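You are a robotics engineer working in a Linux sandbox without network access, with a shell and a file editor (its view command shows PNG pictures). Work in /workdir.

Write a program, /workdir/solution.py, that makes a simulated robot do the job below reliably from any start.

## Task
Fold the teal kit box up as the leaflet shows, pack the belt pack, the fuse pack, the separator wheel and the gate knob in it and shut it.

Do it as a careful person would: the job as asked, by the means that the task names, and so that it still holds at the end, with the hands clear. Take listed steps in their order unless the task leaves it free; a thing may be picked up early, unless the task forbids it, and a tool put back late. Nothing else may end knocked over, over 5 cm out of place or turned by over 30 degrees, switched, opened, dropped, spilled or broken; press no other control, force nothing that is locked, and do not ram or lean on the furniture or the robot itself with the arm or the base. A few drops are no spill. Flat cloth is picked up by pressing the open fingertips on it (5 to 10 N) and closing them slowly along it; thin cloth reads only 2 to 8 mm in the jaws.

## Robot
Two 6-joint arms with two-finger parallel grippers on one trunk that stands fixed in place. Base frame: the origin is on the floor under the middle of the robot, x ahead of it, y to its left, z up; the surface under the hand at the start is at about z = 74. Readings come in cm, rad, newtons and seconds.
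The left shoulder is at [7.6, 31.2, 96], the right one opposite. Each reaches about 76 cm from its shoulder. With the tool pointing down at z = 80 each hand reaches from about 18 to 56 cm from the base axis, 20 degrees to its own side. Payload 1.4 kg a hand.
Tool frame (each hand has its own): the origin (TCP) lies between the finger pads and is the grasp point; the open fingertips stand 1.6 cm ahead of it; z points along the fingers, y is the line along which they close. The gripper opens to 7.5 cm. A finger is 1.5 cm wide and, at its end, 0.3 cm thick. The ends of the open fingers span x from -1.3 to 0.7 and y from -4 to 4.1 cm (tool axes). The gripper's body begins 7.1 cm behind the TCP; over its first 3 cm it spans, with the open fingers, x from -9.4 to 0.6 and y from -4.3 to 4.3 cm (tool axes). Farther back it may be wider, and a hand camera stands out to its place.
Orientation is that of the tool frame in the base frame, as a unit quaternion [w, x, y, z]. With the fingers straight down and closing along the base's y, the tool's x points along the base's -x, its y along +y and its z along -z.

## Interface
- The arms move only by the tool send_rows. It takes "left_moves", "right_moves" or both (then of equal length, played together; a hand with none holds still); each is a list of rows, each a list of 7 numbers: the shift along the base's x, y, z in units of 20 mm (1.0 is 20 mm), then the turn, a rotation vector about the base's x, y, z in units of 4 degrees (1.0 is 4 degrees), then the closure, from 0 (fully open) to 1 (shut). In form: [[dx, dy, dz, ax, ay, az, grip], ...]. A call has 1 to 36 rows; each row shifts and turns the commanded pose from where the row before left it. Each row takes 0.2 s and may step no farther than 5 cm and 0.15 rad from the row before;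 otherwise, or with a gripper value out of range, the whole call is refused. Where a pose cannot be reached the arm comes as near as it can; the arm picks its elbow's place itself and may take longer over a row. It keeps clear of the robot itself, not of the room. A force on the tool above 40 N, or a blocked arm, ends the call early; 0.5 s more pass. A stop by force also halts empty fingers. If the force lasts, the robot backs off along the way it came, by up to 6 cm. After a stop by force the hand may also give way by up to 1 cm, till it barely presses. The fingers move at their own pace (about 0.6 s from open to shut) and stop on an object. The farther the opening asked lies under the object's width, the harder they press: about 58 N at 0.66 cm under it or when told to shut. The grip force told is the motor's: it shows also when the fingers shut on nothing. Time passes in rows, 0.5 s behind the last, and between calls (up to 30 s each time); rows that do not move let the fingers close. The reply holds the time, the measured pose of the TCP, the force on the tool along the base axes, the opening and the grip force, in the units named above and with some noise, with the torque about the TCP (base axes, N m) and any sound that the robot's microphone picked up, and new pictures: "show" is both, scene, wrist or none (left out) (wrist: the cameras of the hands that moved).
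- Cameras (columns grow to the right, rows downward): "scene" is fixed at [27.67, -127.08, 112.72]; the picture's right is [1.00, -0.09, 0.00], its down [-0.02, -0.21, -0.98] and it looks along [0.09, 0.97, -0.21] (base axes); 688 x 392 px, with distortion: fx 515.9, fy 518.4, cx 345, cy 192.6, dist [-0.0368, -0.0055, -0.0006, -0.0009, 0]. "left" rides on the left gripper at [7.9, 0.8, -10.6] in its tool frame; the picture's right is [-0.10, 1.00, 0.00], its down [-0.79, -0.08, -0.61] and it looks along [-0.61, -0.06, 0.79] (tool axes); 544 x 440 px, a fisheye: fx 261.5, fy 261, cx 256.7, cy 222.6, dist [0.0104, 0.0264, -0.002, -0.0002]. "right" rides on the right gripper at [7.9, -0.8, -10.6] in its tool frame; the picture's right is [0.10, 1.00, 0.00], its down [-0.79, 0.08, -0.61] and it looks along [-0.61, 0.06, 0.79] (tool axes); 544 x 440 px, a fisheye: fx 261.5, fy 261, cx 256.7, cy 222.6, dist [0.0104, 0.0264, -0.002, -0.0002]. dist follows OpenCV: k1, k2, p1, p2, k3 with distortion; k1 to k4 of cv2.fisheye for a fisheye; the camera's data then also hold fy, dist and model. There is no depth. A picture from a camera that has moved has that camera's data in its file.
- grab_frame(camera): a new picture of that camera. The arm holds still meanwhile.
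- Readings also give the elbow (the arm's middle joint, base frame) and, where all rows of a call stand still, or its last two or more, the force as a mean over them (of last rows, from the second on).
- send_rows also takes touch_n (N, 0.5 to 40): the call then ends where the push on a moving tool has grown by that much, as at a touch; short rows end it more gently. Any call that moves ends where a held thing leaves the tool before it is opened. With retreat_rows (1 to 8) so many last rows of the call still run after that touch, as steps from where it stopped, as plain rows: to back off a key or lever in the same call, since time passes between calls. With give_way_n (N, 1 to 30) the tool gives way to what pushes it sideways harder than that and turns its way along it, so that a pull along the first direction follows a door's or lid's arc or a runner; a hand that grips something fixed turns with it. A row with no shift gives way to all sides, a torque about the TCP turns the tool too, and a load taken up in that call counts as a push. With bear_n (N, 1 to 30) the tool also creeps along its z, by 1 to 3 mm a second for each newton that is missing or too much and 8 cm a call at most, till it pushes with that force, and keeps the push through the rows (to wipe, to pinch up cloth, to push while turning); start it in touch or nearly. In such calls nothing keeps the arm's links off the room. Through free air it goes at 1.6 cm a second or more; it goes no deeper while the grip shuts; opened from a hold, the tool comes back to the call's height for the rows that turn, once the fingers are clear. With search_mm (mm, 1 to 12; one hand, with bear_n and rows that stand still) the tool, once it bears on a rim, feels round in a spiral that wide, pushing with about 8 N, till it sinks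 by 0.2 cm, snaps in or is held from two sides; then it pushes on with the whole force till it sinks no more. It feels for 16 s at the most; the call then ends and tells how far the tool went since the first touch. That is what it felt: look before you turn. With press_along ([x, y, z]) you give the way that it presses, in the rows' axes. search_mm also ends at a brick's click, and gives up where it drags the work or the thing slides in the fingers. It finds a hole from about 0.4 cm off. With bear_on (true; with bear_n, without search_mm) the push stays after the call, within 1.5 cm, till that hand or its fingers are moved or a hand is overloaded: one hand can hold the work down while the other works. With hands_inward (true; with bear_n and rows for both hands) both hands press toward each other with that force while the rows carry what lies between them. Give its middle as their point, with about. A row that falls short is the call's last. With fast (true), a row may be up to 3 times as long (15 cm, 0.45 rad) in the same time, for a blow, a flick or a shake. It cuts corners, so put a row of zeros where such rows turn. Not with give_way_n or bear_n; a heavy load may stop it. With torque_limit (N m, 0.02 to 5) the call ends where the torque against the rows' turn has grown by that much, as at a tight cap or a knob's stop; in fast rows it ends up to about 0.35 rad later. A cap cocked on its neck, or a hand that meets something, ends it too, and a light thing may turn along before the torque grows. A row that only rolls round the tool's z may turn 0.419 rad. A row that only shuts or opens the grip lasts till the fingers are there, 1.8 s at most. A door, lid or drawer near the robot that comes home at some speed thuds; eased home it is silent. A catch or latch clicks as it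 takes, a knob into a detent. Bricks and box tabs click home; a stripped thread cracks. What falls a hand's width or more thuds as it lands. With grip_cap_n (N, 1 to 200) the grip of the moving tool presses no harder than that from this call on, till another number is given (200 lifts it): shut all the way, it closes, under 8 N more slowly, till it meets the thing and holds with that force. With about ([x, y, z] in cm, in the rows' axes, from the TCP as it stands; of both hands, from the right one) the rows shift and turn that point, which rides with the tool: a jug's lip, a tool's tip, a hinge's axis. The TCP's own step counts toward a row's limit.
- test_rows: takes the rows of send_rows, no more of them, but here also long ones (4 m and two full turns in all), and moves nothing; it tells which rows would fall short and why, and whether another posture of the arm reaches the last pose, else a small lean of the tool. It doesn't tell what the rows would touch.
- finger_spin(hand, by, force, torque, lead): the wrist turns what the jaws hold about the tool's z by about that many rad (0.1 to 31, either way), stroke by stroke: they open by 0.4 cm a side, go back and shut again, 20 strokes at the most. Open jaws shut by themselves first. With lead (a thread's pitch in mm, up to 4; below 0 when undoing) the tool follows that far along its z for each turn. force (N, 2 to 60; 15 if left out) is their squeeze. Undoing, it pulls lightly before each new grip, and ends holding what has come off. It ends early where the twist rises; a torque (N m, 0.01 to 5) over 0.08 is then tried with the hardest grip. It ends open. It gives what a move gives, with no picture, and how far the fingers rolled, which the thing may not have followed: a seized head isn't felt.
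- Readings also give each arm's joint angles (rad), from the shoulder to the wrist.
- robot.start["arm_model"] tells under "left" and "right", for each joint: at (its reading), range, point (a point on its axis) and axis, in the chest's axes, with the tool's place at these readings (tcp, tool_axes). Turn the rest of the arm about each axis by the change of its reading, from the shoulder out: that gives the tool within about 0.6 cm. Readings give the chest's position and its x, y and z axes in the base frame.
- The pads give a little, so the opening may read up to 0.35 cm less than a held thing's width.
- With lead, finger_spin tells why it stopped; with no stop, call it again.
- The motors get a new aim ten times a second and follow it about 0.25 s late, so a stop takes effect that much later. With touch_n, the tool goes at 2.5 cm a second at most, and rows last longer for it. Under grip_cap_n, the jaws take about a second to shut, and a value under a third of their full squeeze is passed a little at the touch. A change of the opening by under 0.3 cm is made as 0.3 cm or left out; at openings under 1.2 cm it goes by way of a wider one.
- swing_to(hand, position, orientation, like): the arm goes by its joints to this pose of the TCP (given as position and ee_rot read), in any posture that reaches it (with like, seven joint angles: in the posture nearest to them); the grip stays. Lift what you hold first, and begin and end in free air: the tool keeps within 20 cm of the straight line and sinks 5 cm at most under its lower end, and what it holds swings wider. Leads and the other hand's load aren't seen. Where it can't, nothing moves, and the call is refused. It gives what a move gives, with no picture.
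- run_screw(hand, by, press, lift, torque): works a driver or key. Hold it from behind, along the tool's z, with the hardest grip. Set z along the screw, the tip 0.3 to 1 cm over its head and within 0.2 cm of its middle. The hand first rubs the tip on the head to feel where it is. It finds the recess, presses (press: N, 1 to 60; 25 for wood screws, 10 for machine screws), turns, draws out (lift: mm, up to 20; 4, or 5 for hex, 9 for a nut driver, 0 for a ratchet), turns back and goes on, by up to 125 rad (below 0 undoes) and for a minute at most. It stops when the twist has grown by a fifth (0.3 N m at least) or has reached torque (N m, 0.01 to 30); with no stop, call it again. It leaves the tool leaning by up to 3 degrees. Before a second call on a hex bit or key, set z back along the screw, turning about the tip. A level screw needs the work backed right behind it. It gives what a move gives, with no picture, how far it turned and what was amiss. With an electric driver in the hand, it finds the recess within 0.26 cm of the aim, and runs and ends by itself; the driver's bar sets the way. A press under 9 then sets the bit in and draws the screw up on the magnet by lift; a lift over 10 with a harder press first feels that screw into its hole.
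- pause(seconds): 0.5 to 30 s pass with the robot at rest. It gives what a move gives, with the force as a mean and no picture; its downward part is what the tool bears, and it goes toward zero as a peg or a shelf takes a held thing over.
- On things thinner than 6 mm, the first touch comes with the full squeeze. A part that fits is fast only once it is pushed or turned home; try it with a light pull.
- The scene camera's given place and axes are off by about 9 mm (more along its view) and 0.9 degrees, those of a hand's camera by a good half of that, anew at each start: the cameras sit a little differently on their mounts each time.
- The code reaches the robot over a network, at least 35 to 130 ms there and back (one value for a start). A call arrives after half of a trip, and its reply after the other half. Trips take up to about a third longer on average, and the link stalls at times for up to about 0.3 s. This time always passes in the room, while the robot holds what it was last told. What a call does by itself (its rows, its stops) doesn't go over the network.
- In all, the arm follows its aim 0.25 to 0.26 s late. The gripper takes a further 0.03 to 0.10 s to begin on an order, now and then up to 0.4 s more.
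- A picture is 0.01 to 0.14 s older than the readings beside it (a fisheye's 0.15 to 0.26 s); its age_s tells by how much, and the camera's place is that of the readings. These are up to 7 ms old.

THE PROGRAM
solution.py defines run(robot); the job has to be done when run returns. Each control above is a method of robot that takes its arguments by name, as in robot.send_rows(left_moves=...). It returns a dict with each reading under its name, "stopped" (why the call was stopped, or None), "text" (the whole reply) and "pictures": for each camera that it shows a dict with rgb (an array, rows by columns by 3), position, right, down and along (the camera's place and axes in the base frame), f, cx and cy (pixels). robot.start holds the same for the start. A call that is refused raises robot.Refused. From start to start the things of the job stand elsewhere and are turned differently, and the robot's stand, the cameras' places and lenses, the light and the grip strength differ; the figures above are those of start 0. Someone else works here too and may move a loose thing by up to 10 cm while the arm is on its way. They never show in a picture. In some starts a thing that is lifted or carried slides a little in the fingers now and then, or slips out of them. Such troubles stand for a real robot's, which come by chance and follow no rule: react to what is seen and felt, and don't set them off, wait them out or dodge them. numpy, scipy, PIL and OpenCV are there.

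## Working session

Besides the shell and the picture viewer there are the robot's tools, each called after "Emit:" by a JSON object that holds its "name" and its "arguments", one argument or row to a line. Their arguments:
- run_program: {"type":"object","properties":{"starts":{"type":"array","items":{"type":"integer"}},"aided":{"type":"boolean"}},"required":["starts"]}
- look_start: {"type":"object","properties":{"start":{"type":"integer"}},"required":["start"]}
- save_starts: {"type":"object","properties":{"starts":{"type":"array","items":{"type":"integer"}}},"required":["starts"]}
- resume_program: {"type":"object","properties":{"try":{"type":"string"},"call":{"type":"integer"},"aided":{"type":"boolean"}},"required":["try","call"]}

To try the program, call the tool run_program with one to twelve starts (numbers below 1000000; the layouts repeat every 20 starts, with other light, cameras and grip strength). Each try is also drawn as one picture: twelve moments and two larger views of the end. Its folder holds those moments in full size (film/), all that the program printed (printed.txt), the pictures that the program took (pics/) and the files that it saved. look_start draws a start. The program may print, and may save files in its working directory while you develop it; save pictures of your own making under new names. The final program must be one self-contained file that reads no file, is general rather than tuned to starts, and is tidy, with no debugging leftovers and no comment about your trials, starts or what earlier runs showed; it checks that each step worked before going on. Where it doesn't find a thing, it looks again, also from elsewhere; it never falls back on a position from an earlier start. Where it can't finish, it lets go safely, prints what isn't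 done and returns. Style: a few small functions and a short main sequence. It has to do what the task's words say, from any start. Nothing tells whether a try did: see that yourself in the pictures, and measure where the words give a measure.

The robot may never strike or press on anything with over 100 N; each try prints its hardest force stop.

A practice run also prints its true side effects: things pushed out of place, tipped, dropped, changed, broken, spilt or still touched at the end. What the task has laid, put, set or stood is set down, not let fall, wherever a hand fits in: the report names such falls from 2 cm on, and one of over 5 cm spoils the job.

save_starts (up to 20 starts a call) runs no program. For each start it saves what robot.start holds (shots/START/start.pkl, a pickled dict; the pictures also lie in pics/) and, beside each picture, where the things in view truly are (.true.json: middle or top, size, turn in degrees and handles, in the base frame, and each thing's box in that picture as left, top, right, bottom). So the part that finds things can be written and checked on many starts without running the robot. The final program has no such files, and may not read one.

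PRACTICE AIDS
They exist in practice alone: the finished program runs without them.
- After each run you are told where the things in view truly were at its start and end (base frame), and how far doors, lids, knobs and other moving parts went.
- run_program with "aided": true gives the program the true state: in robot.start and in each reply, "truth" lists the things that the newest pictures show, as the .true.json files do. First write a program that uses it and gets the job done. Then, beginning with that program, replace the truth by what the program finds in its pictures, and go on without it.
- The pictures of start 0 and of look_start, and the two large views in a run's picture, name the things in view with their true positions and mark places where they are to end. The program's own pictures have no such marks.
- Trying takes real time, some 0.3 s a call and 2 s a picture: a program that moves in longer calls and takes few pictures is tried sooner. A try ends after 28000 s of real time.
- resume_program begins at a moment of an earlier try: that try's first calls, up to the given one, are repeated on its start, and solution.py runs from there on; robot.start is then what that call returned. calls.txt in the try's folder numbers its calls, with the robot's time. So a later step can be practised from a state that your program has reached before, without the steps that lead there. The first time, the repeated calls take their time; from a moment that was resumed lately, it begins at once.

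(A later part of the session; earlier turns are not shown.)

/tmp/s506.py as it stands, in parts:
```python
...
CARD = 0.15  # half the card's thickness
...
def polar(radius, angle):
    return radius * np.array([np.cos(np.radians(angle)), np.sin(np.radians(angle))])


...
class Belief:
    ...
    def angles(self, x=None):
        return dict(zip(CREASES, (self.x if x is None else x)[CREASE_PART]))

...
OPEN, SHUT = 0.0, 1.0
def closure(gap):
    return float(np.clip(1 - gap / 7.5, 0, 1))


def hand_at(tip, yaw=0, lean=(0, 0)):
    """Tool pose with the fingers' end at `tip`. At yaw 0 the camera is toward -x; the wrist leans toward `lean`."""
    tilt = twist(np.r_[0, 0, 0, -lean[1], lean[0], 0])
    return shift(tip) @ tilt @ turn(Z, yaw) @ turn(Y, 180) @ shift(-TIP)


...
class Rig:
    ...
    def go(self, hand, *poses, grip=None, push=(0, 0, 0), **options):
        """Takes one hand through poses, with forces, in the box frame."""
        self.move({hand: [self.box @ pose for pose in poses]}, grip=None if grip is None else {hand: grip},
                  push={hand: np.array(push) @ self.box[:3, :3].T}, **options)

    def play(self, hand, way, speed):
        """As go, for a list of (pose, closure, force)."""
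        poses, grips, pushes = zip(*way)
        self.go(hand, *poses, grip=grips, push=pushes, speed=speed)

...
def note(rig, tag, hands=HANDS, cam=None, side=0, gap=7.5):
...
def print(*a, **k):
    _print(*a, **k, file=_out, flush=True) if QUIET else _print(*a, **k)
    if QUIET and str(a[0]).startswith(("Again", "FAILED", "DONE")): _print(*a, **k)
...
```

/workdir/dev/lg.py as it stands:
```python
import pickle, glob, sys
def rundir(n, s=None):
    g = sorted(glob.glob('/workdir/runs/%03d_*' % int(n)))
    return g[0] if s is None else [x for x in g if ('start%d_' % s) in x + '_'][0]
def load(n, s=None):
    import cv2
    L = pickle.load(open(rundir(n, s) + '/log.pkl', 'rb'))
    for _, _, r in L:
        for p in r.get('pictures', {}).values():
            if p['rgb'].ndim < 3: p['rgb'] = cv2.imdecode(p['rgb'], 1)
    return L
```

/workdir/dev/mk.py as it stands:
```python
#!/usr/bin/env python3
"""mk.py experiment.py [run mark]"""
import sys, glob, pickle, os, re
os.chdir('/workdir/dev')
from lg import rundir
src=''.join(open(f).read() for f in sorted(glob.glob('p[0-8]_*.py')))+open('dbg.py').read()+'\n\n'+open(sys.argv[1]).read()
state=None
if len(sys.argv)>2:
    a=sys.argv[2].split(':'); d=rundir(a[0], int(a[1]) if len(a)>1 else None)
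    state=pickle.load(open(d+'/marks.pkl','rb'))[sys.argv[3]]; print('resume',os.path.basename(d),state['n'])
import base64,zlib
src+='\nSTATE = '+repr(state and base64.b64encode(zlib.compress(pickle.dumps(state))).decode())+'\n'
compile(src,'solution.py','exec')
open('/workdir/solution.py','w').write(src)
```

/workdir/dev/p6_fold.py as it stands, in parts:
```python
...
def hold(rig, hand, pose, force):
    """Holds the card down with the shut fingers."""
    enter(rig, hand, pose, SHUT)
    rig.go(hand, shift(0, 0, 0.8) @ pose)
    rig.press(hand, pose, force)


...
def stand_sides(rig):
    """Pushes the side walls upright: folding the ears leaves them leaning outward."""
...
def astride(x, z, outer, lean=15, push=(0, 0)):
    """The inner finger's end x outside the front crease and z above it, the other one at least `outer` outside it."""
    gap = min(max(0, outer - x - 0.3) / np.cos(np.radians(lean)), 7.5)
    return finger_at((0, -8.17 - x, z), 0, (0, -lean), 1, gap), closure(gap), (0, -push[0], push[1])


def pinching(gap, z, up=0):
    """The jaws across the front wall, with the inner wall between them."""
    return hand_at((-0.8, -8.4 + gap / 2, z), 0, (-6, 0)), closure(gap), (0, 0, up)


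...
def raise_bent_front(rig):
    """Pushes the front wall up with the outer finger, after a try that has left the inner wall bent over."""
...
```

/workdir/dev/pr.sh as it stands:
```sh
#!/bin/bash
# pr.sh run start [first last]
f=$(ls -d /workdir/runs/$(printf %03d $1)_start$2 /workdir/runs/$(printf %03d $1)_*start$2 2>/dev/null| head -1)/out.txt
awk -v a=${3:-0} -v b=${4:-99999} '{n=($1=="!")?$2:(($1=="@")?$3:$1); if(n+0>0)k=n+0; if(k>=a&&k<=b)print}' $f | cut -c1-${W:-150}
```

```bash
cd /workdir/dev; W=165 ./pr.sh 66 23 | grep -v "resync\|nudge" | head -60
```

```text
530 over       r (-0.1 -5.4 5.9) off (-0.1 -0.6 -0.6) F (1 -2 -5) | fr=77 (38.7 -8.4 0 0)
   ! 532 ['stopped in row 17 (right hand): the held thing left the tool; the commanded pose is now the measured one']
533 low        r (-0.7 -5 1.4) off (0.1 0 0.1) F (-3 -2 3) | fr=88 ri=55 in=99 fasi=90 (38.7 -8.4 0 0)
540 pinch 0.85 r (-0.7 -7.4 2) off (0.1 0.1 -0.1) F (-3 2 0) | ri=68 in=112 (38.7 -8.5 0 0)
545 pushed 0.85 r (-1.3 -7.6 1.2) off (-0.5 -0.2 0.2) F (1 1 32) |  (38.7 -8.5 0 0)
555 seen     t 994 box (36.9 -7.2 0) true (38.3 -7.2 0) | fr 50/50 ri 34/49 in 67/53 ba 3/0 nesi 91/92 nefrea 89/89 nebaea 87/88 fasi 87/88 fafrea 90/90 fabaea 90/90
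@ rolled 556
559 seen     t 1002 box (36.9 -7.1 0.1) true (38.3 -7.2 0) | ri 34/51 in 67/52 ba 3/0 | 189/185 320/339
@ front_wall 560
Again: the box is not as expected.
587 seen     t 1059 box (35 -6.9 -13.3) true (36.3 -6.9 -13) | fr 35/33 ri 28/50 in 59/40 nesi 78/78 nefrea 81/78 | 18/222 189/195 300/308
@ front_wall_ 588
604 dragged  t 1083 box (36 -9.3 -2.6) true (37.4 -9.6 -3) | ri 28/48 in 59/41 | 277/272 246/232 286/301
629 over       r (0 -4 6.3) off (0 0 -0.4) F (1 0 -5) | fr=65 ri=-2 in=99 (37.6 -10.1 -2 4)
631 low        r (-0.4 -4.9 2.3) off (0.4 -0.9 1) F (2 -10 31) | ri=19 fasi=92 fafrea=126 (37.6 -10.1 -2 0)
638 pinch 5.25 r (0.1 -5.2 2.8) off (0.9 0.2 0.7) F (1 -1 23) | fr=62 fafrea=112 (37.6 -10.1 -2 0)
   ! 641 ['stopped in row 4 (right hand): the force on the tool passed its limit at 40 N (the readings are from after the stop); the commanded pose is now the me']
642 pushed 5.28 r (0.1 -5.1 2.9) off (0 0 0) F (0 -1 18) | fafrea=108 (37.6 -10.1 -2 0)
   ! 644 ['stopped in row 2 (right hand): the force on the tool passed its limit at 48 N (the readings are from after the stop); the commanded pose is now the me']
Again: a move was stopped.
652 seen     t 1171 box (33.8 -19.1 26.2) true (35.2 -19.5 26) | ri 22/48 in 67/38 ba 6/0 nesi 91/92 nefrea 88/87 | 4/231 105/132 142/175
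@ front_wall__ 653
668 dragged  t 1197 box (36.8 -9.5 2.3) true (38.2 -10.1 2) | fr 29/27 ri 22/45 in 66/46 ba 6/0 li -3/0 | 274/345 243/270 318/320
692 over       r (0 -4.5 6.4) off (0 0.2 -0.1) F (-1 0 -1) |  (38.7 -10.5 3 0)
694 low        r (-1 -4.9 1.4) off (-0.2 0.1 0.1) F (1 -1 3) |  (38.8 -10.6 3 0)
701 pinch 0.46 r (-1 -7.8 1.9) off (-0.2 0 -0.2) F (4 2 -3) |  (38.8 -10.6 3 0)
706 pushed 0.0 r (-1.9 -8.3 0.1) off (-1.1 -0.5 -0.9) F (-3 -1 2) |  (38.8 -10.6 3 0)
714 seen     t 1284 box (37.2 -10 3.4) true (38.6 -10.2 3) | fr 27/23 ri 24/44 in 67/50 ba 3/0 li -3/0 | 201/320 199/178 340/322
@ rolled 715
718 seen     t 1292 box (37.2 -9.8 3.6) true (38.6 -10.2 3) | fr 27/21 ri 24/45 in 67/52 ba 3/0 li -3/0 nebaea 86/90 | 187/171 318/314
@ front_wall___ 719
744 over       r (0 -4.5 6.3) off (0 0.2 -0.2) F (-1 -1 -1) |  (38.9 -10.5 4 0)
746 low        r (-0.9 -5 1.3) off (-0.1 0 0) F (0 0 3) |  (38.9 -10.5 4 0)
753 pinch 0.6  r (-0.9 -7.7 1.9) off (-0.1 0 -0.2) F (5 2 -1) |  (38.9 -10.5 4 0)
758 pushed 0.0 r (-2 -8.2 0.1) off (-1.2 -0.4 -0.9) F (-4 0 5) |  (38.9 -10.5 4 0)
766 seen     t 1381 box (37 -9.2 4.5) true (38.4 -9.3 4) | fr 25/51 ri 24/40 in 66/10 ba 4/0 nebaea 86/90 fasi 86/89 | 217/327 181/171 203/209
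@ rolled 767
770 seen     t 1388 box (37.1 -9.1 4.6) true (38.4 -9.3 4) | fr 25/51 ri 24/39 in 66/9 ba 4/0 nebaea 86/91 fasi 86/90 | 183/170 204/204
@ front_wall____ 771
786 dragged  t 1410 box (37 -8.6 3.8) true (38.4 -9.3 3) | fr 25/21 ri 24/50 in 66/43 ba 4/0 nebaea 86/91 fasi 86/89 | 319/356 193/219 331/336
810 over       r (0.1 -4.6 6.2) off (0.1 0.2 -0.3) F (-1 0 -2) |  (38.8 -9.8 4 0)
812 low        r (-1.1 -5.1 1.2) off (-0.3 -0.1 -0.1) F (0 0 1) |  (38.8 -9.8 4 0)
819 pinch 0.57 r (-0.9 -7.7 1.8) off (-0.1 0 -0.3) F (2 2 -2) |  (38.8 -9.8 4 0)
824 pushed 0.0 r (-1.9 -8.4 0) off (-1.1 -0.6 -1) F (-4 -2 5) |  (38.8 -9.8 4 0)
832 seen     t 1497 box (37.4 -9 4.2) true (38.7 -9.3 4) | fr 24/18 ri 24/45 in 67/52 ba 3/0 nebaea 86/90 | 208/324 185/182 321/322
@ rolled 833
836 seen     t 1504 box (37.4 -9.1 4.3) true (38.7 -9.3 4) | fr 24/50 ri 24/40 in 67/10 ba 3/0 nebaea 86/90 | 176/166 196/201
@ front_wall_____ 837
FAILED ['run:1643', 'main:1655', 'lock_front:1351', 'repeat:1031'] Failed('the front wall does not lock')
```

```bash
cd /workdir/dev; cat > e42.py <<'EOF'
def main(rig, bench):
    hold(rig, "left", hand_at((-0.3, 4.6, CARD), 55, (-5, 27)), 22)
    stand_sides(rig)
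    raise_bent_front(rig)
    rig.play("right", [astride(*polar(3.4, a) + (-0.68, 5.49) - polar(0.3, a + 90), 0.7, lean, (0, -4))
                       for a, slack, lean in ((195, 0.8, 15), (210, 0.4, 11), (225, 0, 7.5))]
             + [pinching(3.3, 2), pinching(3.2, 1.3)], 2)
    N = lambda t: note(rig, f"{t} w{rig.now['right_grip_width']} g{rig.now['right_finger_force']}", ["right"], side=1, cam="left") or print("     ", rig.robot.angles["rim"], rig.robot.angles["inner"], rig.robot.angles["front"])
    for gap, z in (2.6, 1.3), (2.2, 1.5), (1.8, 1.8), (1.4, 2.2), (0.9, 2.8):
        rig.play("right", [pinching(gap, z, 2)] * 2, 1)
    N("pinch")
    rig.go("right", *[pinching(0.9, 2.8)[0]] * 6, grip=SHUT, grip_cap_n=10); N("cap10")
    for z, push in (2.4, 4), (2.0, 7), (1.6, 9), (1.2, 11):
        rig.go("right", pinching(0.9, z)[0], push=-push * Z, speed=1); N(f"z{z}")
    rig.go("right", *[pinching(0.9, 1.0)[0]] * 5, push=-8 * Z, grip_cap_n=4); N("cap4")
    rig.go("right", *[pinching(0.9, 0.6)[0]] * 5, push=-4 * Z, grip=closure(1.5), grip_cap_n=200); N("open")
    rig.go("right", *[pinching(1, z)[0] for z in (1.2, 1.2, 8)], grip=0.6, speed=5); N("up")
EOF
./mk.py e42.py 64:23 front_wall___
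```

```text
resume 064_start23 506
```

Emit:
{"name": "resume_program", "arguments": {
  "try": "064_start23",
  "call": 506,
  "aided": true
}}

```text
start 23: the program ran to its end; ended at 990 s after 53 calls; force stops 0; side effects: kit box is still touched; picture: runs/067_start23/film.png
truly, at the start (base frame, cm): teal kit box middle [35.6, -0.3, 74.1], turned 27.0 degrees; belt pack middle [46.9, 33.4, 74.9], turned -13.0 degrees; teal kit box inside top [35.6, -0.2, 74.3], turned 27.0 degrees; fuse pack middle [35.1, 34.2, 74.8], turned 138.0 degrees; separator wheel middle [45.6, -25.7, 74.9], turned 168.0 degrees; gate knob middle [46.0, -36.8, 75.0], turned -47.0 degrees; teal kit box back wall middle [30.7, 9.4, 74.1], turned to -0.0 degrees (shut 90.0, open 0.0); teal kit box left front ear middle [29.5, -15.5, 74.1], turned to -0.0 degrees (shut 90.0, open 0.0); teal kit box lid middle [26.0, 18.7, 74.1], turned to -0.0 degrees (shut 90.0, open 0.0); teal kit box left side middle [24.6, -5.9, 74.1], turned to 0.0 degrees (shut 90.0, open 0.0); teal kit box front wall middle [40.6, -10.1, 74.1], turned to -0.0 degrees (shut 90.0, open 0.0); teal kit box right back ear middle [41.8, 14.9, 74.1], turned to 0.0 degrees (shut 90.0, open 0.0); teal kit box wall top middle [42.0, -12.8, 74.1], turned to -0.0 degrees (shut 90.0, open 0.0); teal kit box right lid wing middle [35.9, 24.1, 74.1], turned to 0.0 degrees (shut 90.0, open 0.0); teal kit box inner wall middle [43.4, -15.5, 74.1], turned to -0.0 degrees (shut 90.0, open 0.0); teal kit box left back ear middle [19.7, 3.7, 74.1], turned to 0.0 degrees (shut 90.0, open 0.0)
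truly, at the end (base frame, cm): teal kit box middle [38.5, -8.6, 74.1], turned -1.0 degrees; belt pack middle [48.4, 36.4, 74.9], turned -9.0 degrees; teal kit box inside top [38.5, -8.4, 74.3], turned -1.0 degrees; fuse pack middle [38.4, 42.8, 74.8], turned 153.0 degrees; separator wheel middle [41.4, -42.8, 74.9], turned 144.0 degrees; gate knob middle [46.0, -36.8, 75.0], turned -47.0 degrees; teal kit box wall top middle [38.5, -16.4, 79.7], turned to 79.7 degrees (shut 90.0, open 0.0); teal kit box back wall middle [38.7, 2.4, 74.3], turned to 3.4 degrees (shut 90.0, open 0.0); teal kit box inner wall middle [38.5, -16.0, 77.1], turned to 99.5 degrees (shut 90.0, open 0.0); teal kit box front wall middle [38.5, -16.7, 76.9], turned to 89.6 degrees (shut 90.0, open 0.0); teal kit box left back ear middle [32.0, -0.5, 76.8], turned to 86.9 degrees (shut 90.0, open 0.0); teal kit box right back ear middle [45.4, -0.8, 77.0], turned to 89.5 degrees (shut 90.0, open 0.0); teal kit box left front ear middle [31.8, -16.3, 76.8], turned to 89.6 degrees (shut 90.0, open 0.0); teal kit box left side middle [29.0, -8.5, 76.9], turned to 91.2 degrees (shut 90.0, open 0.0); teal kit box right side middle [48.2, -8.7, 76.9], turned to 88.8 degrees (shut 90.0, open 0.0); teal kit box lid middle [38.8, 12.8, 74.7], turned to -1.9 degrees (shut 90.0, open 0.0)
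truly, parts that move: teal kit box back wall turns from 90 (shut) to 0 (open) degrees: -0 at the start, -0 to 3.4 on the way, 3.4 at the end; teal kit box left front ear turns from 90 (shut) to 0 (open) degrees: -0 at the start, -0 to 89.6 on the way, 89.6 at the end; teal kit box lid turns from 90 (shut) to 0 (open) degrees: -0 at the start, -2 to -0 on the way, -1.9 at the end; teal kit box left side turns from 90 (shut) to 0 (open) degrees: 0 at the start, 0 to 92 on the way, 91.2 at the end; teal kit box front wall turns from 90 (shut) to 0 (open) degrees: -0 at the start, -0 to 90.1 on the way, 89.6 at the end; teal kit box right back ear turns from 90 (shut) to 0 (open) degrees: 0 at the start, 0 to 89.6 on the way, 89.5 at the end; teal kit box wall top turns from 90 (shut) to 0 (open) degrees: -0 at the start, -0 to 80.5 on the way, 79.7 at the end; teal kit box right lid wing turns from 90 (shut) to 0 (open) degrees: 0 at the start, 0 to 0 on the way, 0 at the end
DONE
```

```bash
cd /workdir/dev; W=165 ./pr.sh 67 23
```

```text
518 nudge      r (9.6 -7.6 2.9) off (-0.3 -0.6 -0.6) F (9 -2 -3) | ba=3 nefrea=90 nesi=90 fr=22 fabaea=90 ri=52 in=64 nebaea=87 fasi=92 fafrea=89 (38.4 -8.3 -1 0)
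523 nudge      r (-10.2 -7.2 3.5) off (-0.2 -0.2 0) F (-9 -2 8) | fasi=87 (38.5 -8.4 -1 0)
   ! 534 ['stopped in row 3 (right hand): the held thing left the tool; the commanded pose is now the measured one']
   ! 537 ['stopped in row 2 (right hand): the held thing left the tool; the commanded pose is now the measured one']
   ! 538 ['stopped in row 1 (right hand): the held thing left the tool; the commanded pose is now the measured one']
   ! 539 ['stopped in row 2 (right hand): the held thing left the tool; the commanded pose is now the measured one']
   ! 540 ['stopped in row 1 (right hand): the held thing left the tool; the commanded pose is now the measured one']
542 pinch w0.93 g7.4 r (-0.6 -7.4 2.5) off (0.2 0 -0.3) F (0 1 -8) | fr=90 ri=69 in=111 (38.5 -8.5 -1 2)
      69.4 110.6 90.0
544 cap10 w0.94 g8.1 r (-0.6 -7.4 2.6) off (0.2 0 -0.2) F (-2 1 -6) |  (38.5 -8.5 -1 2)
      69.4 110.6 90.0
546 z2.4 w0.92 g6.9 r (-0.7 -7.4 2.1) off (0.1 0 -0.3) F (-4 -2 -1) |  (38.5 -8.5 -1 1)
      69.6 110.4 90.0
548 z2.0 w0.92 g7.1 r (-0.8 -7.4 1.9) off (0 -0.1 -0.1) F (1 1 6) |  (38.5 -8.5 -1 0)
      71.7 108.5 89.9
550 z1.6 w0.94 g7.9 r (-0.8 -7.5 1.7) off (0 -0.1 0.1) F (1 1 12) | ri=76 in=104 (38.5 -8.5 -1 0)
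      76.0 104.3 89.9
   ! 552 ['heard: click, click']
552 z1.2 w0.94 g7.5 r (-0.8 -7.4 1.1) off (0 -0.1 -0.1) F (-1 0 12) | ri=80 in=100 (38.5 -8.6 -1 0)
      80.5 99.9 89.7
554 cap4 w0.93 g6.6 r (-0.8 -7.4 1) off (0 -0.1 0) F (-2 -1 12) |  (38.5 -8.6 -1 0)
      80.5 99.9 89.7
556 open w1.53 g0.1 r (-1.1 -7.2 0.4) off (-0.3 -0.2 -0.2) F (2 0 1) |  (38.5 -8.6 -1 0)
      79.7 99.5 89.6
558 up w3.03 g0.1 r (-0.7 -6.3 7.6) off (0.1 -0.1 -0.4) F (0 0 -3) |  (38.5 -8.6 -1 0)
      79.7 99.5 89.6
DONE
```

```bash
cd /workdir/dev; ls; wc -l p*.py dbg.py; cat p6_fold.py
```

```text
all.py
base.py
bench53.pkl
cal53.pkl
calib.pkl
cam.py
dall.sh
dbg.py
dry.py
e1.py
e10.py
e11.py
e12.py
e13.py
e14.py
e15.py
e16.py
e17.py
e18.py
e19.py
e2.py
e20.py
e21.py
e22.py
e23.py
e24.py
e25.py
e26.py
e27.py
e28.py
e29.py
e3.py
e30.py
e31.py
e32.py
e33.py
e34.py
e35.py
e36.py
e37.py
e38.py
e39.py
e4.py
e40.py
e41.py
e42.py
e5.py
e6.py
e7.py
e8.py
e9.py
ed.py
errmodel.py
film.py
flatfit.py
lg.py
lib.py
median.npy
mk.py
mont.py
old
old_p2.txt
opt.py
outline.py
p1_geometry.py
p2_belief.py
p3_rig.py
p4_bench.py
p5_things.py
p6_fold.py
p7_lid.py
p8_main.py
pr.sh
probe.pkl
show.py
t1.py
t10.py
t11.py
t12.py
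t13.py
t14.py
t15.py
t16.py
t17.py
t18.py
t19.py
t2.py
t20.py
t21.py
t22.py
t23.py
t24.py
t25.py
t26.py
t27.py
t28.py
t29.py
t3.py
t30.py
t31.py
t32.py
t33.py
t34.py
t35.py
t36.py
t37.py
t4.py
t5.py
t6.py
t7.py
t8.py
t9.py
tips.py
tips2.py
tr.py
zoom.py
  258 p1_geometry.py
  217 p2_belief.py
  204 p3_rig.py
  131 p4_bench.py
  198 p5_things.py
  359 p6_fold.py
  120 p7_lid.py
   46 p8_main.py
  119 dbg.py
 1652 total


# ---------------------------------------------------------------- folding

FRONT = ("front", "rim", "inner")
FRONT_STATES = [(90, 90, 90)] + [(front, *rest) for front in (0, 10, 25, 40, 52, 64)
                                 for rest in ((0, 0), (14, 3), (26, 3), (40, 10), (45, 35), (52, 60))]


def repeat(rig, done, work, check, failure):
    """Works at a step, and again for as long as the check shows that it is not done."""
    if failure in rig.robot.skip: return  # dbg
    for attempt in range(6):
        if done():
            rig.robot.skip.add(failure)  # dbg
            return
        with rig.trying():
            work(attempt)
        with rig.trying():
            check()
        mark(rig, None, failure.split(" does")[0].split(" do ")[0][4:].replace(" ", "_") + "_" * attempt)  # dbg
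    if not done():
        raise Failed(failure)


def enter(rig, hand, pose, grip):
    """Brings a hand from its own side to above a pose, and has a look from there."""
    up = shift(0, 0, rig.headroom(hand) - apply(pose, TIP)[2]) @ pose
    rig.go(hand, shift(0, 8 * OUTWARD[hand], 0) @ up, up, grip=grip, speed=14)
    rig.look(hand)


def hold(rig, hand, pose, force):
    """Holds the card down with the shut fingers."""
    enter(rig, hand, pose, SHUT)
    rig.go(hand, shift(0, 0, 0.8) @ pose)
    rig.press(hand, pose, force)


def inspect(rig, hand, point, creases, choices, height=14):
    """Measures the box's place and the angles of some creases, from above a point of it."""
    for further in 0, 4, 8:
        target = apply(rig.box, (point[0], point[1] + further * OUTWARD[hand], 0))
        way = target[:2] - SHOULDERS[hand]
        lean = -np.interp(np.linalg.norm(way) + height + further, (46, 78), (0, 35)) * unit(way)
        above = hand_at(target, -4 * further * OUTWARD[hand], lean) @ shift(-3, 0, -height - further)
        rig.move({hand: [shift(max(0, 32 - above[0, 3]), 0, 0) @ above]}, grip={hand: OPEN}, speed=14)
        rig.belief.loosen(1, 2)
        if rig.belief.measure(rig.view(hand), creases, choices):
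            compare(rig, "seen")  # dbg
            return rig.park(hand)
    raise Failed("the box does not look as it should")


def drag(rig, goal):
    """Slides the box along the bench under both hands, set as far apart as the flat panels let them."""
    spots = 27 if rig.angle("flap") < 15 else 23, -16 if max(map(rig.angle, FRONT)) < 12 else -2.5

    def pads(place, height):
        left, right = apply(box_at(*place), [(0, v, height) for v in spots])
        return {"left": hand_at(left, -45, easy_lean("left", left) + (0, 15)),
                "right": hand_at(right, 25, easy_lean("right", right) + (0, -12))}

    def tips():
        return np.array([apply(rig.pose(hand), TIP)[:2] @ (1, 1j) for hand in HANDS])

    rig.move({hand: [pose] for hand, pose in pads(rig.belief.place, rig.headroom("left")).items()}, grip=dict.fromkeys(HANDS, SHUT), speed=14)
    for hand in HANDS:
        rig.look(hand)
    aim = place = rig.belief.place
    rig.move({hand: [pose] for hand, pose in pads(place, 1).items()})
    for hand, pose in pads(place, CARD).items():
        rig.press(hand, inv(rig.box) @ pose, 8)
    held = (tips() - place[:2] @ (1, 1j)) / np.exp(1j * np.radians(place[2]))
    for _ in range(3):
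        way = np.linspace(aim, aim + goal - place, 4)[1:]
        rig.move({hand: [pads(p, CARD - 0.3)[hand] for p in way] for hand in HANDS}, speed=5, push=dict(rig.push))
        angle = np.angle(np.diff(tips()) / np.diff(held))[0]
        middle = tips().mean() - held.mean() * np.exp(1j * angle)
        aim, place = way[-1], np.array([middle.real, middle.imag, np.degrees(angle)])
        if np.abs((goal - place) / (0.5, 0.7, 2)).max() < 1:
            break
    rig.belief.x[BOX_PART] = place
    rig.move({hand: [shift(0, 0, z) @ rig.pose(hand) for z in (1, 10)] for hand in HANDS})
    rig.belief.loosen(2, 5)
    for hand in HANDS:
        rig.look(hand)
    compare(rig, "dragged")  # dbg
    rig.park(*HANDS)


def bring_box(rig, bench, x, y):
    """Gets the box to a place, square to the robot, with nothing in the way of the work."""
    goal = np.array([x, y, 0])
    for attempt in range(4):
        way = (goal - rig.belief.place) / (1.2, 2, 4.5)
        if np.abs(way).max() < 1 + 0.2 * attempt:
            return
        zone = (np.abs(GRID - ((bench.far + bench.near) / 2, -1)) < ((bench.near - bench.far) / 2 + 17, 32)).all(-1)
        for place in np.linspace(rig.belief.place, goal, 6):
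            zone |= cover(apply(box_at(*place), edge_points(rig.belief.angles(), -1)))
        clear(rig, bench, zone)
        drag(rig, goal + way.clip(-1, 1) * (0.6, 0.6, 2))  # a little farther, as the fingers creep on the card


class Flap:
    """A panel beside a flat one, as a hand works on it."""

    def __init__(self, hand, spot, out, length, lean, aside=0):
        """`spot` is on the crease and `out` points across it; the wrist leans outward and aside."""
        self.hand, self.length, self.lean, self.aside = hand, length, lean, aside
        self.spot, self.out = np.r_[spot, 0.0], np.r_[out, 0.0]
        self.yaw = -90 * OUTWARD[hand] * abs(out[0])
        self.side = int(np.sign(hand_at((0, 0, 0), self.yaw)[:3, 1] @ self.out))

    def at(self, x, z, gap=7.5, lean=0):
        """The outer finger's end x outside the crease and z above it."""
        lean = self.aside * OUTWARD[self.hand] * Y + (self.lean + lean) * self.out
        return finger_at(self.spot + x * self.out + z * Z, self.yaw, lean[:2], self.side, gap)

    def finger(self, rig):
        """Where the outer finger's end is: how far outside the crease, and how far above it."""
        tip = rig.tip(self.hand, self.side) - self.spot
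        return np.array([tip @ self.out, tip[2]])

    def lift(self, rig):
        """Leans a fingertip on the flat panel's edge and draws it up by friction, so that it stays ajar."""
        hand, length = self.hand, self.length
        rig.go(hand, self.at(length + 1.3, 0.8), grip=OPEN)
        rig.press(hand, self.at(length + 1.3, -CARD), 11)
        note(rig, "down", [hand], side=self.side)  # dbg
        down, rise = rig.push[hand][2] * Z, np.clip(self.finger(rig)[1] + 0.35, -0.4, 0.5)

        def edge(angle, off=0):  # the finger has to slant like a ramp, or the edge creeps off its end
            return self.at(*polar(length, angle) + (off, rise if angle else -CARD - 0.2), lean=11 - self.lean)

        rig.go(hand, edge(0), edge(9), push=[down - 9 * self.out, -9 * self.out], speed=1.5)
        note(rig, "edge", [hand], side=self.side)  # dbg
        off = self.finger(rig)[0] - length
        if abs(off) < 1.5:
            rig.go(hand, *[edge(angle, off) for angle in (22, 35, 48)], push=-9 * self.out, speed=3)
            note(rig, "lifted", [hand], side=self.side)  # dbg
        if abs(off) >= 1.5 or self.finger(rig)[0] < polar(length, 48)[0] + off - 2.2:
            raise Amiss("the finger slipped off the card's edge")
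        rig.go(hand, edge(35, off), self.at(length + 1 + off, 2.2), speed=4)

    def bend(self, rig, angle):
        """Pushes the panel from ajar over to `angle`, holds it there a while and lets it spring back."""
        hand, length, height = self.hand, self.length, self.length - 2
        rig.go(hand, self.at(length + 1, 2.2), self.at(length + 0.9, 0.1), grip=OPEN, push=[0 * Z, -2 * Z], speed=5)
        rig.go(hand, *[self.at(*polar(length, a) - (0, 1.1)) for a in (17, 30, 45, 60, 70)], self.at(0.8, height, 6, 4),
               self.at(0, height, 4.5, 8), grip=[OPEN] * 5 + [0.2, 0.4], push=-4 * self.out, speed=4)
        x = height / np.tan(np.radians(min(angle, 115)))
        for push in 2, 4, 6, 8:
            rig.go(hand, self.at(x, height, 3, 10), grip=0.6, push=-push * self.out, speed=4)
            note(rig, "over", [hand], side=self.side, cam=hand)  # dbg
            if self.finger(rig)[0] < x + 0.5:
                break
        if angle > 135:  # from here on the finger has to push down, or it would slide off the edge
            rig.go(hand, self.at(*polar(length - 1.7, 135), 3, 10), push=-0.55 * push * self.out - 3 * Z, speed=4)
            for more in range(-8, 15, 2):
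                rig.go(hand, self.at(*polar(length - 1.7, angle + more), 3, 10), speed=2,
                       push=-0.3 * push * self.out - (6.5 + more / 4) * Z)
                if np.angle(self.finger(rig) @ (1, 1j), deg=True) % 360 > angle - 5:
                    break
            note(rig, f"down {more}", [hand], side=self.side, cam=hand)  # dbg
        rig.wait(8)
        note(rig, "bent", [hand], side=self.side, cam=hand)  # dbg
        rig.go(hand, self.at(x, height, 3, 10), self.at(0, height, 4, 5), self.at(2, height, 5), self.at(2, length + 1.5, 5),
               grip=[0.6, closure(4), closure(5), closure(5)], speed=5)


# For each flap: how it is worked on, how the other hand holds the card, and how far it has to be bent to stay up.
FLAPS = {
    "far side": (Flap("right", (9.65, -1), (1, 0), 5.5, 9, 22), hand_at((-1.5, 3, CARD), -110, (-20, 22)), 149),
    "near side": (Flap("left", (-9.65, 1), (-1, 0), 5.5, 6, 23), hand_at((3, -5, CARD), 45, (0, -38)), 149),
    "far wing": (Flap("left", (9.24, 22.8), (1, 0), 4.62, 9, 26), hand_at((-2.5, 17.8, CARD), 125, (-11, -34)), 165),
    "near wing": (Flap("right", (-9.24, 21.6), (-1, 0), 4.62, 6, 19), hand_at((2.5, 27.7, CARD), -15, (-7, 40)), 165),
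    "flap": (Flap("left", (0, 28.96), (0, 1), 4.59, 12), hand_at((0, 18, CARD), 0, (0, -25)), 110),
}


# For each ear: the hand that sweeps it, and its first and last yaw and lean. It leans away from the ear, to push low.
EARS = {
    "near back ear": ("left", (54, -8, 18), (50, 16, 18)),
    "near front ear": ("right", (-82, -8, -18), (-72, 16, -18)),
    "far back ear": ("left", (78, 2, 25), (66, -20, 18)),
    "far front ear": ("right", (-88, 7, -20), (-88, -16, -18)),
}


def fold_flap(rig, crease, attempt):
    flap, holder, angle = FLAPS[crease]
    hands = ("right", "left") if flap.spot[1] < 10 else ("left", "right")
    for hand in hands:
        if hand == flap.hand:
            enter(rig, hand, flap.at(flap.length + 1, 0), OPEN)
        else:
            hold(rig, hand, holder, 24)
    if rig.angle(crease) < 14:
        flap.lift(rig)
    bent_before = rig.angle(crease) > 0.42 * angle
    flap.bend(rig, min(angle + bent_before * (3 + 2 * attempt), 170))
    for ear in hanging_on([crease])[1:]:  # the flat panels bend a side's ears outward as it goes over
        rig.belief.expect(ear, -22, 10)
    rig.park(*hands[::-1])


def fold_ear(rig, crease, attempt):
    """Sweeps an ear round its upright crease, from outside to well past square."""
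    s, e = (1 if "far" in crease else -1), (1 if "back" in crease else -1)
    hand, first, last = EARS[crease]

    def at(angle, reach=4.6, z=1.0):
        beyond, inside = polar(reach, angle)
        yaw, *lean = first + np.subtract(last, first) * np.interp(angle, (-50, -20, 30, 150), (0.35, 0, 0, 1))
        return hand_at((s * (9.65 - inside), e * (7.8 + beyond), z), yaw, lean)

    def push(angle):
        beyond, inside = polar(1.3 * (angle > 0), angle + 90)
        return -s * inside, e * beyond, 0

    hold(rig, OTHER[hand], hand_at((0, -16, CARD), 20, (0, -15)) if e > 0 else hand_at((0, 21, CARD), -20, (0, 15)), 14)
    out = 3.4 - polar(5.95, min(rig.angle(crease), 0))[1]
    start, angles = at(-np.degrees(np.arctan2(out, 3)), np.hypot(out, 3), 1.5), np.linspace(-20, 166, 13)
    enter(rig, hand, start, SHUT)
    rig.go(hand, start, speed=6)
    rig.go(hand, *map(at, angles), push=list(map(push, angles)), speed=4)
    note(rig, "ear", [hand], cam=hand)  # dbg
    rig.go(hand, *map(at, (145, 125, 105, 85, 65)), at(65, z=8), speed=6)
    rig.park(hand, OTHER[hand])


def stand_sides(rig):
    """Pushes the side walls upright: folding the ears leaves them leaning outward."""
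    def at(s, out, z):
        return hand_at((s * (9.65 + out), -7, z), 90, (0, -25))

    enter(rig, "right", at(1, 3, 0), SHUT)
    for s in 1, -1:
        rig.go("right", at(s, 3, 8), at(s, 3, 3.5))
        rig.go("right", at(s, 1.2, 3.5), at(s, 0.3, 3.5), push=[0 * X, -4 * s * X], speed=4)
        rig.wait(2)
        note(rig, "nudge", ["right"], cam="right")  # dbg
        rig.go("right", at(s, 0.8, 3.5), at(s, 2, 3.5), at(s, 2, 8), speed=4)
        rig.belief.expect("far side" if s > 0 else "near side", 88, 3)


def astride(x, z, outer, lean=15, push=(0, 0)):
    """The inner finger's end x outside the front crease and z above it, the other one at least `outer` outside it."""
    gap = min(max(0, outer - x - 0.3) / np.cos(np.radians(lean)), 7.5)
    return finger_at((0, -8.17 - x, z), 0, (0, -lean), 1, gap), closure(gap), (0, -push[0], push[1])


def pinching(gap, z, up=0):
    """The jaws across the front wall, with the inner wall between them."""
    return hand_at((-0.8, -8.4 + gap / 2, z), 0, (-6, 0)), closure(gap), (0, 0, up)


def raise_front(rig):
    """Pushes the front wall up from flat, and the inner wall over till it is level."""
    rim = Flap("right", (0, -13.66), (0, -1), 5.94, 12)
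    enter(rig, "right", rim.at(7, 0), OPEN)
    if edge_points(rig.belief.angles())[EDGE_PANEL == list(PANELS).index("inner"), 2].max() < 1.3:
        rim.lift(rig)
    rig.go("right", rim.at(7.5, 6), speed=6)
    rig.play("right", [astride(13.5, 6, 0), astride(13, 0.2, 0)], 6)
    rig.play("right", [astride(11.3, 0.2, 0, push=(-3, 0))]
             + [astride(*polar(11.43, a) + (0.3, -1.8 - a / 150), 0.7, push=(-3, 0)) for a in (20, 35, 50, 65, 80, 90)], 4)
    note(rig, "up", ["right"], side=1, cam="left")  # dbg
    rig.play("right", [astride(*polar(2.4 + a / 100, a) + (0, 5.6), 2, push=polar(3, a + 90)) for a in range(105, 181, 15)], 3)


def raise_bent_front(rig):
    """Pushes the front wall up with the outer finger, after a try that has left the inner wall bent over."""
    def outer(x, z):
        return finger_at((0, -8.17 - x, z), 0, (0, -30), -1), OPEN, (0, 0, 0)

    x, z = polar(4.4, rig.angle("front")) + (2, -0.7)
    enter(rig, "right", outer(x, 0)[0], OPEN)
    arc = [polar(4.4, a) + (0.4, -0.5) for a in np.linspace(rig.angle("front") + 5, 90, 5)]
    rig.play("right", [outer(x, max(z, 0.3)), *[outer(*point) for point in arc], astride(-3.4, 6.5, 0.5)], 3)


def roll_front(rig):
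    """Rolls the inner wall over the ears and down, and pinches it into place."""
    hold(rig, "left", hand_at((-0.3, 4.6, CARD), 55, (-5, 27)), 22)
    fresh = rig.angle("rim") + rig.angle("inner") < 65
    stand_sides(rig)
    if fresh:
        raise_front(rig)
    else:
        raise_bent_front(rig)
    note(rig, "over", ["right"], side=1, cam="left")  # dbg
    rig.play("right", [astride(*polar(3.4, a) + (-0.68, 5.49) - polar(0.3, a + 90), 0.7 + fresh * slack, lean, (0, -4))
                       for a, slack, lean in ((195, 0.8, 15), (210, 0.4, 11), (225, 0, 7.5))]
             + [pinching(3.3, 2), pinching(3.2, 1.3)], 2)
    note(rig, "low", ["right"], side=1, cam="left")  # dbg
    if rig.tip("right", 1)[1] < -6.6 or rig.tip("right")[2] > 2.8:
        raise Amiss("the inner wall did not go down")
    for gap, z in (2.6, 1.3), (2.2, 1.5), (1.8, 1.8), (1.4, 2.0), (0.9, 2.1), (0.5, 2.1):
        rig.play("right", [pinching(gap, z, 2)] * 2, 1)
    note(rig, f"pinch {rig.now['right_grip_width']}", ["right"], side=1, cam="left")  # dbg
    with contextlib.suppress(Amiss):
        for z, push in (1.8, 8), (1.4, 12), (1.2, 15), (1.0, 20):
            rig.go("right", pinching(0.9, z)[0], grip=SHUT, push=-push * Z, speed=1, grip_cap_n=35)
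    note(rig, f"pushed {rig.now['right_grip_width']}", ["right"], side=1, cam="left")  # dbg
    rig.go("right", pinching(0.9, 1.2)[0], speed=5, grip_cap_n=200)
    rig.go("right", *[pinching(1, z)[0] for z in (1.2, 1.2, 1.2, 8)], grip=0.6, speed=5)
    rig.park("right", "left")


def seat_tabs(rig):
    """Presses on the inner edge of the front wall's top, here and there, till the tabs click home."""
    enter(rig, "right", hand_at((-5, -7.7, 0), 90), SHUT)
    for v in -7.75, -8.15, -7.4:
        for u in -5, 5:
            pose = hand_at((u, v, 5.8), 90)
            rig.go("right", shift(0, 0, 2.5) @ pose, shift(0, 0, 0.5) @ pose, speed=5)
            rig.press("right", pose, 28 if v < -8 else 20)
            note(rig, f"seat {rig.clicks}", ["right"], cam="right")  # dbg
            rig.go("right", pose, shift(0, 0, 2.5) @ pose, speed=4)
        if rig.clicks:
            break
    rig.park("right")


def lock_front(rig, bench):
    """Folds the double front wall and locks it."""
    def check():
        inspect(rig, "right", (0, -6), FRONT, FRONT_STATES)

    def work(_):
        if rig.angle("front") < 80:
            bring_box(rig, bench, bench.far, -9)
            rig.clicks = 0
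            roll_front(rig)
            check()
            mark(rig, None, "rolled")  # dbg
        if rig.angle("front") > 80:
            seat_tabs(rig)

    repeat(rig, lambda: rig.angle("front") > 80 and rig.clicks, work, check, "the front wall does not lock")
    for crease in *FRONT, "near front ear", "far front ear":
        rig.belief.expect(crease, 90, 0.5)


def fold(rig, bench, crease, place, wanted):
    """Folds a crease, with the box at a place that suits it, so that it stays between two angles."""
    middle = np.mean(PANELS[crease][3], 0).clip((-9.5, -6), (9.5, 28))

    def work(attempt):
        bring_box(rig, bench, *place)
        (fold_flap if crease in FLAPS else fold_ear)(rig, crease, attempt)

    def check():
        inspect(rig, "left" if middle[1] > 3 else "right", middle, [crease], np.c_[-66 * (crease in EARS):125:6])

    repeat(rig, lambda: wanted[0] < rig.angle(crease) < wanted[1], work, check, f"the {crease} does not stay folded")
```

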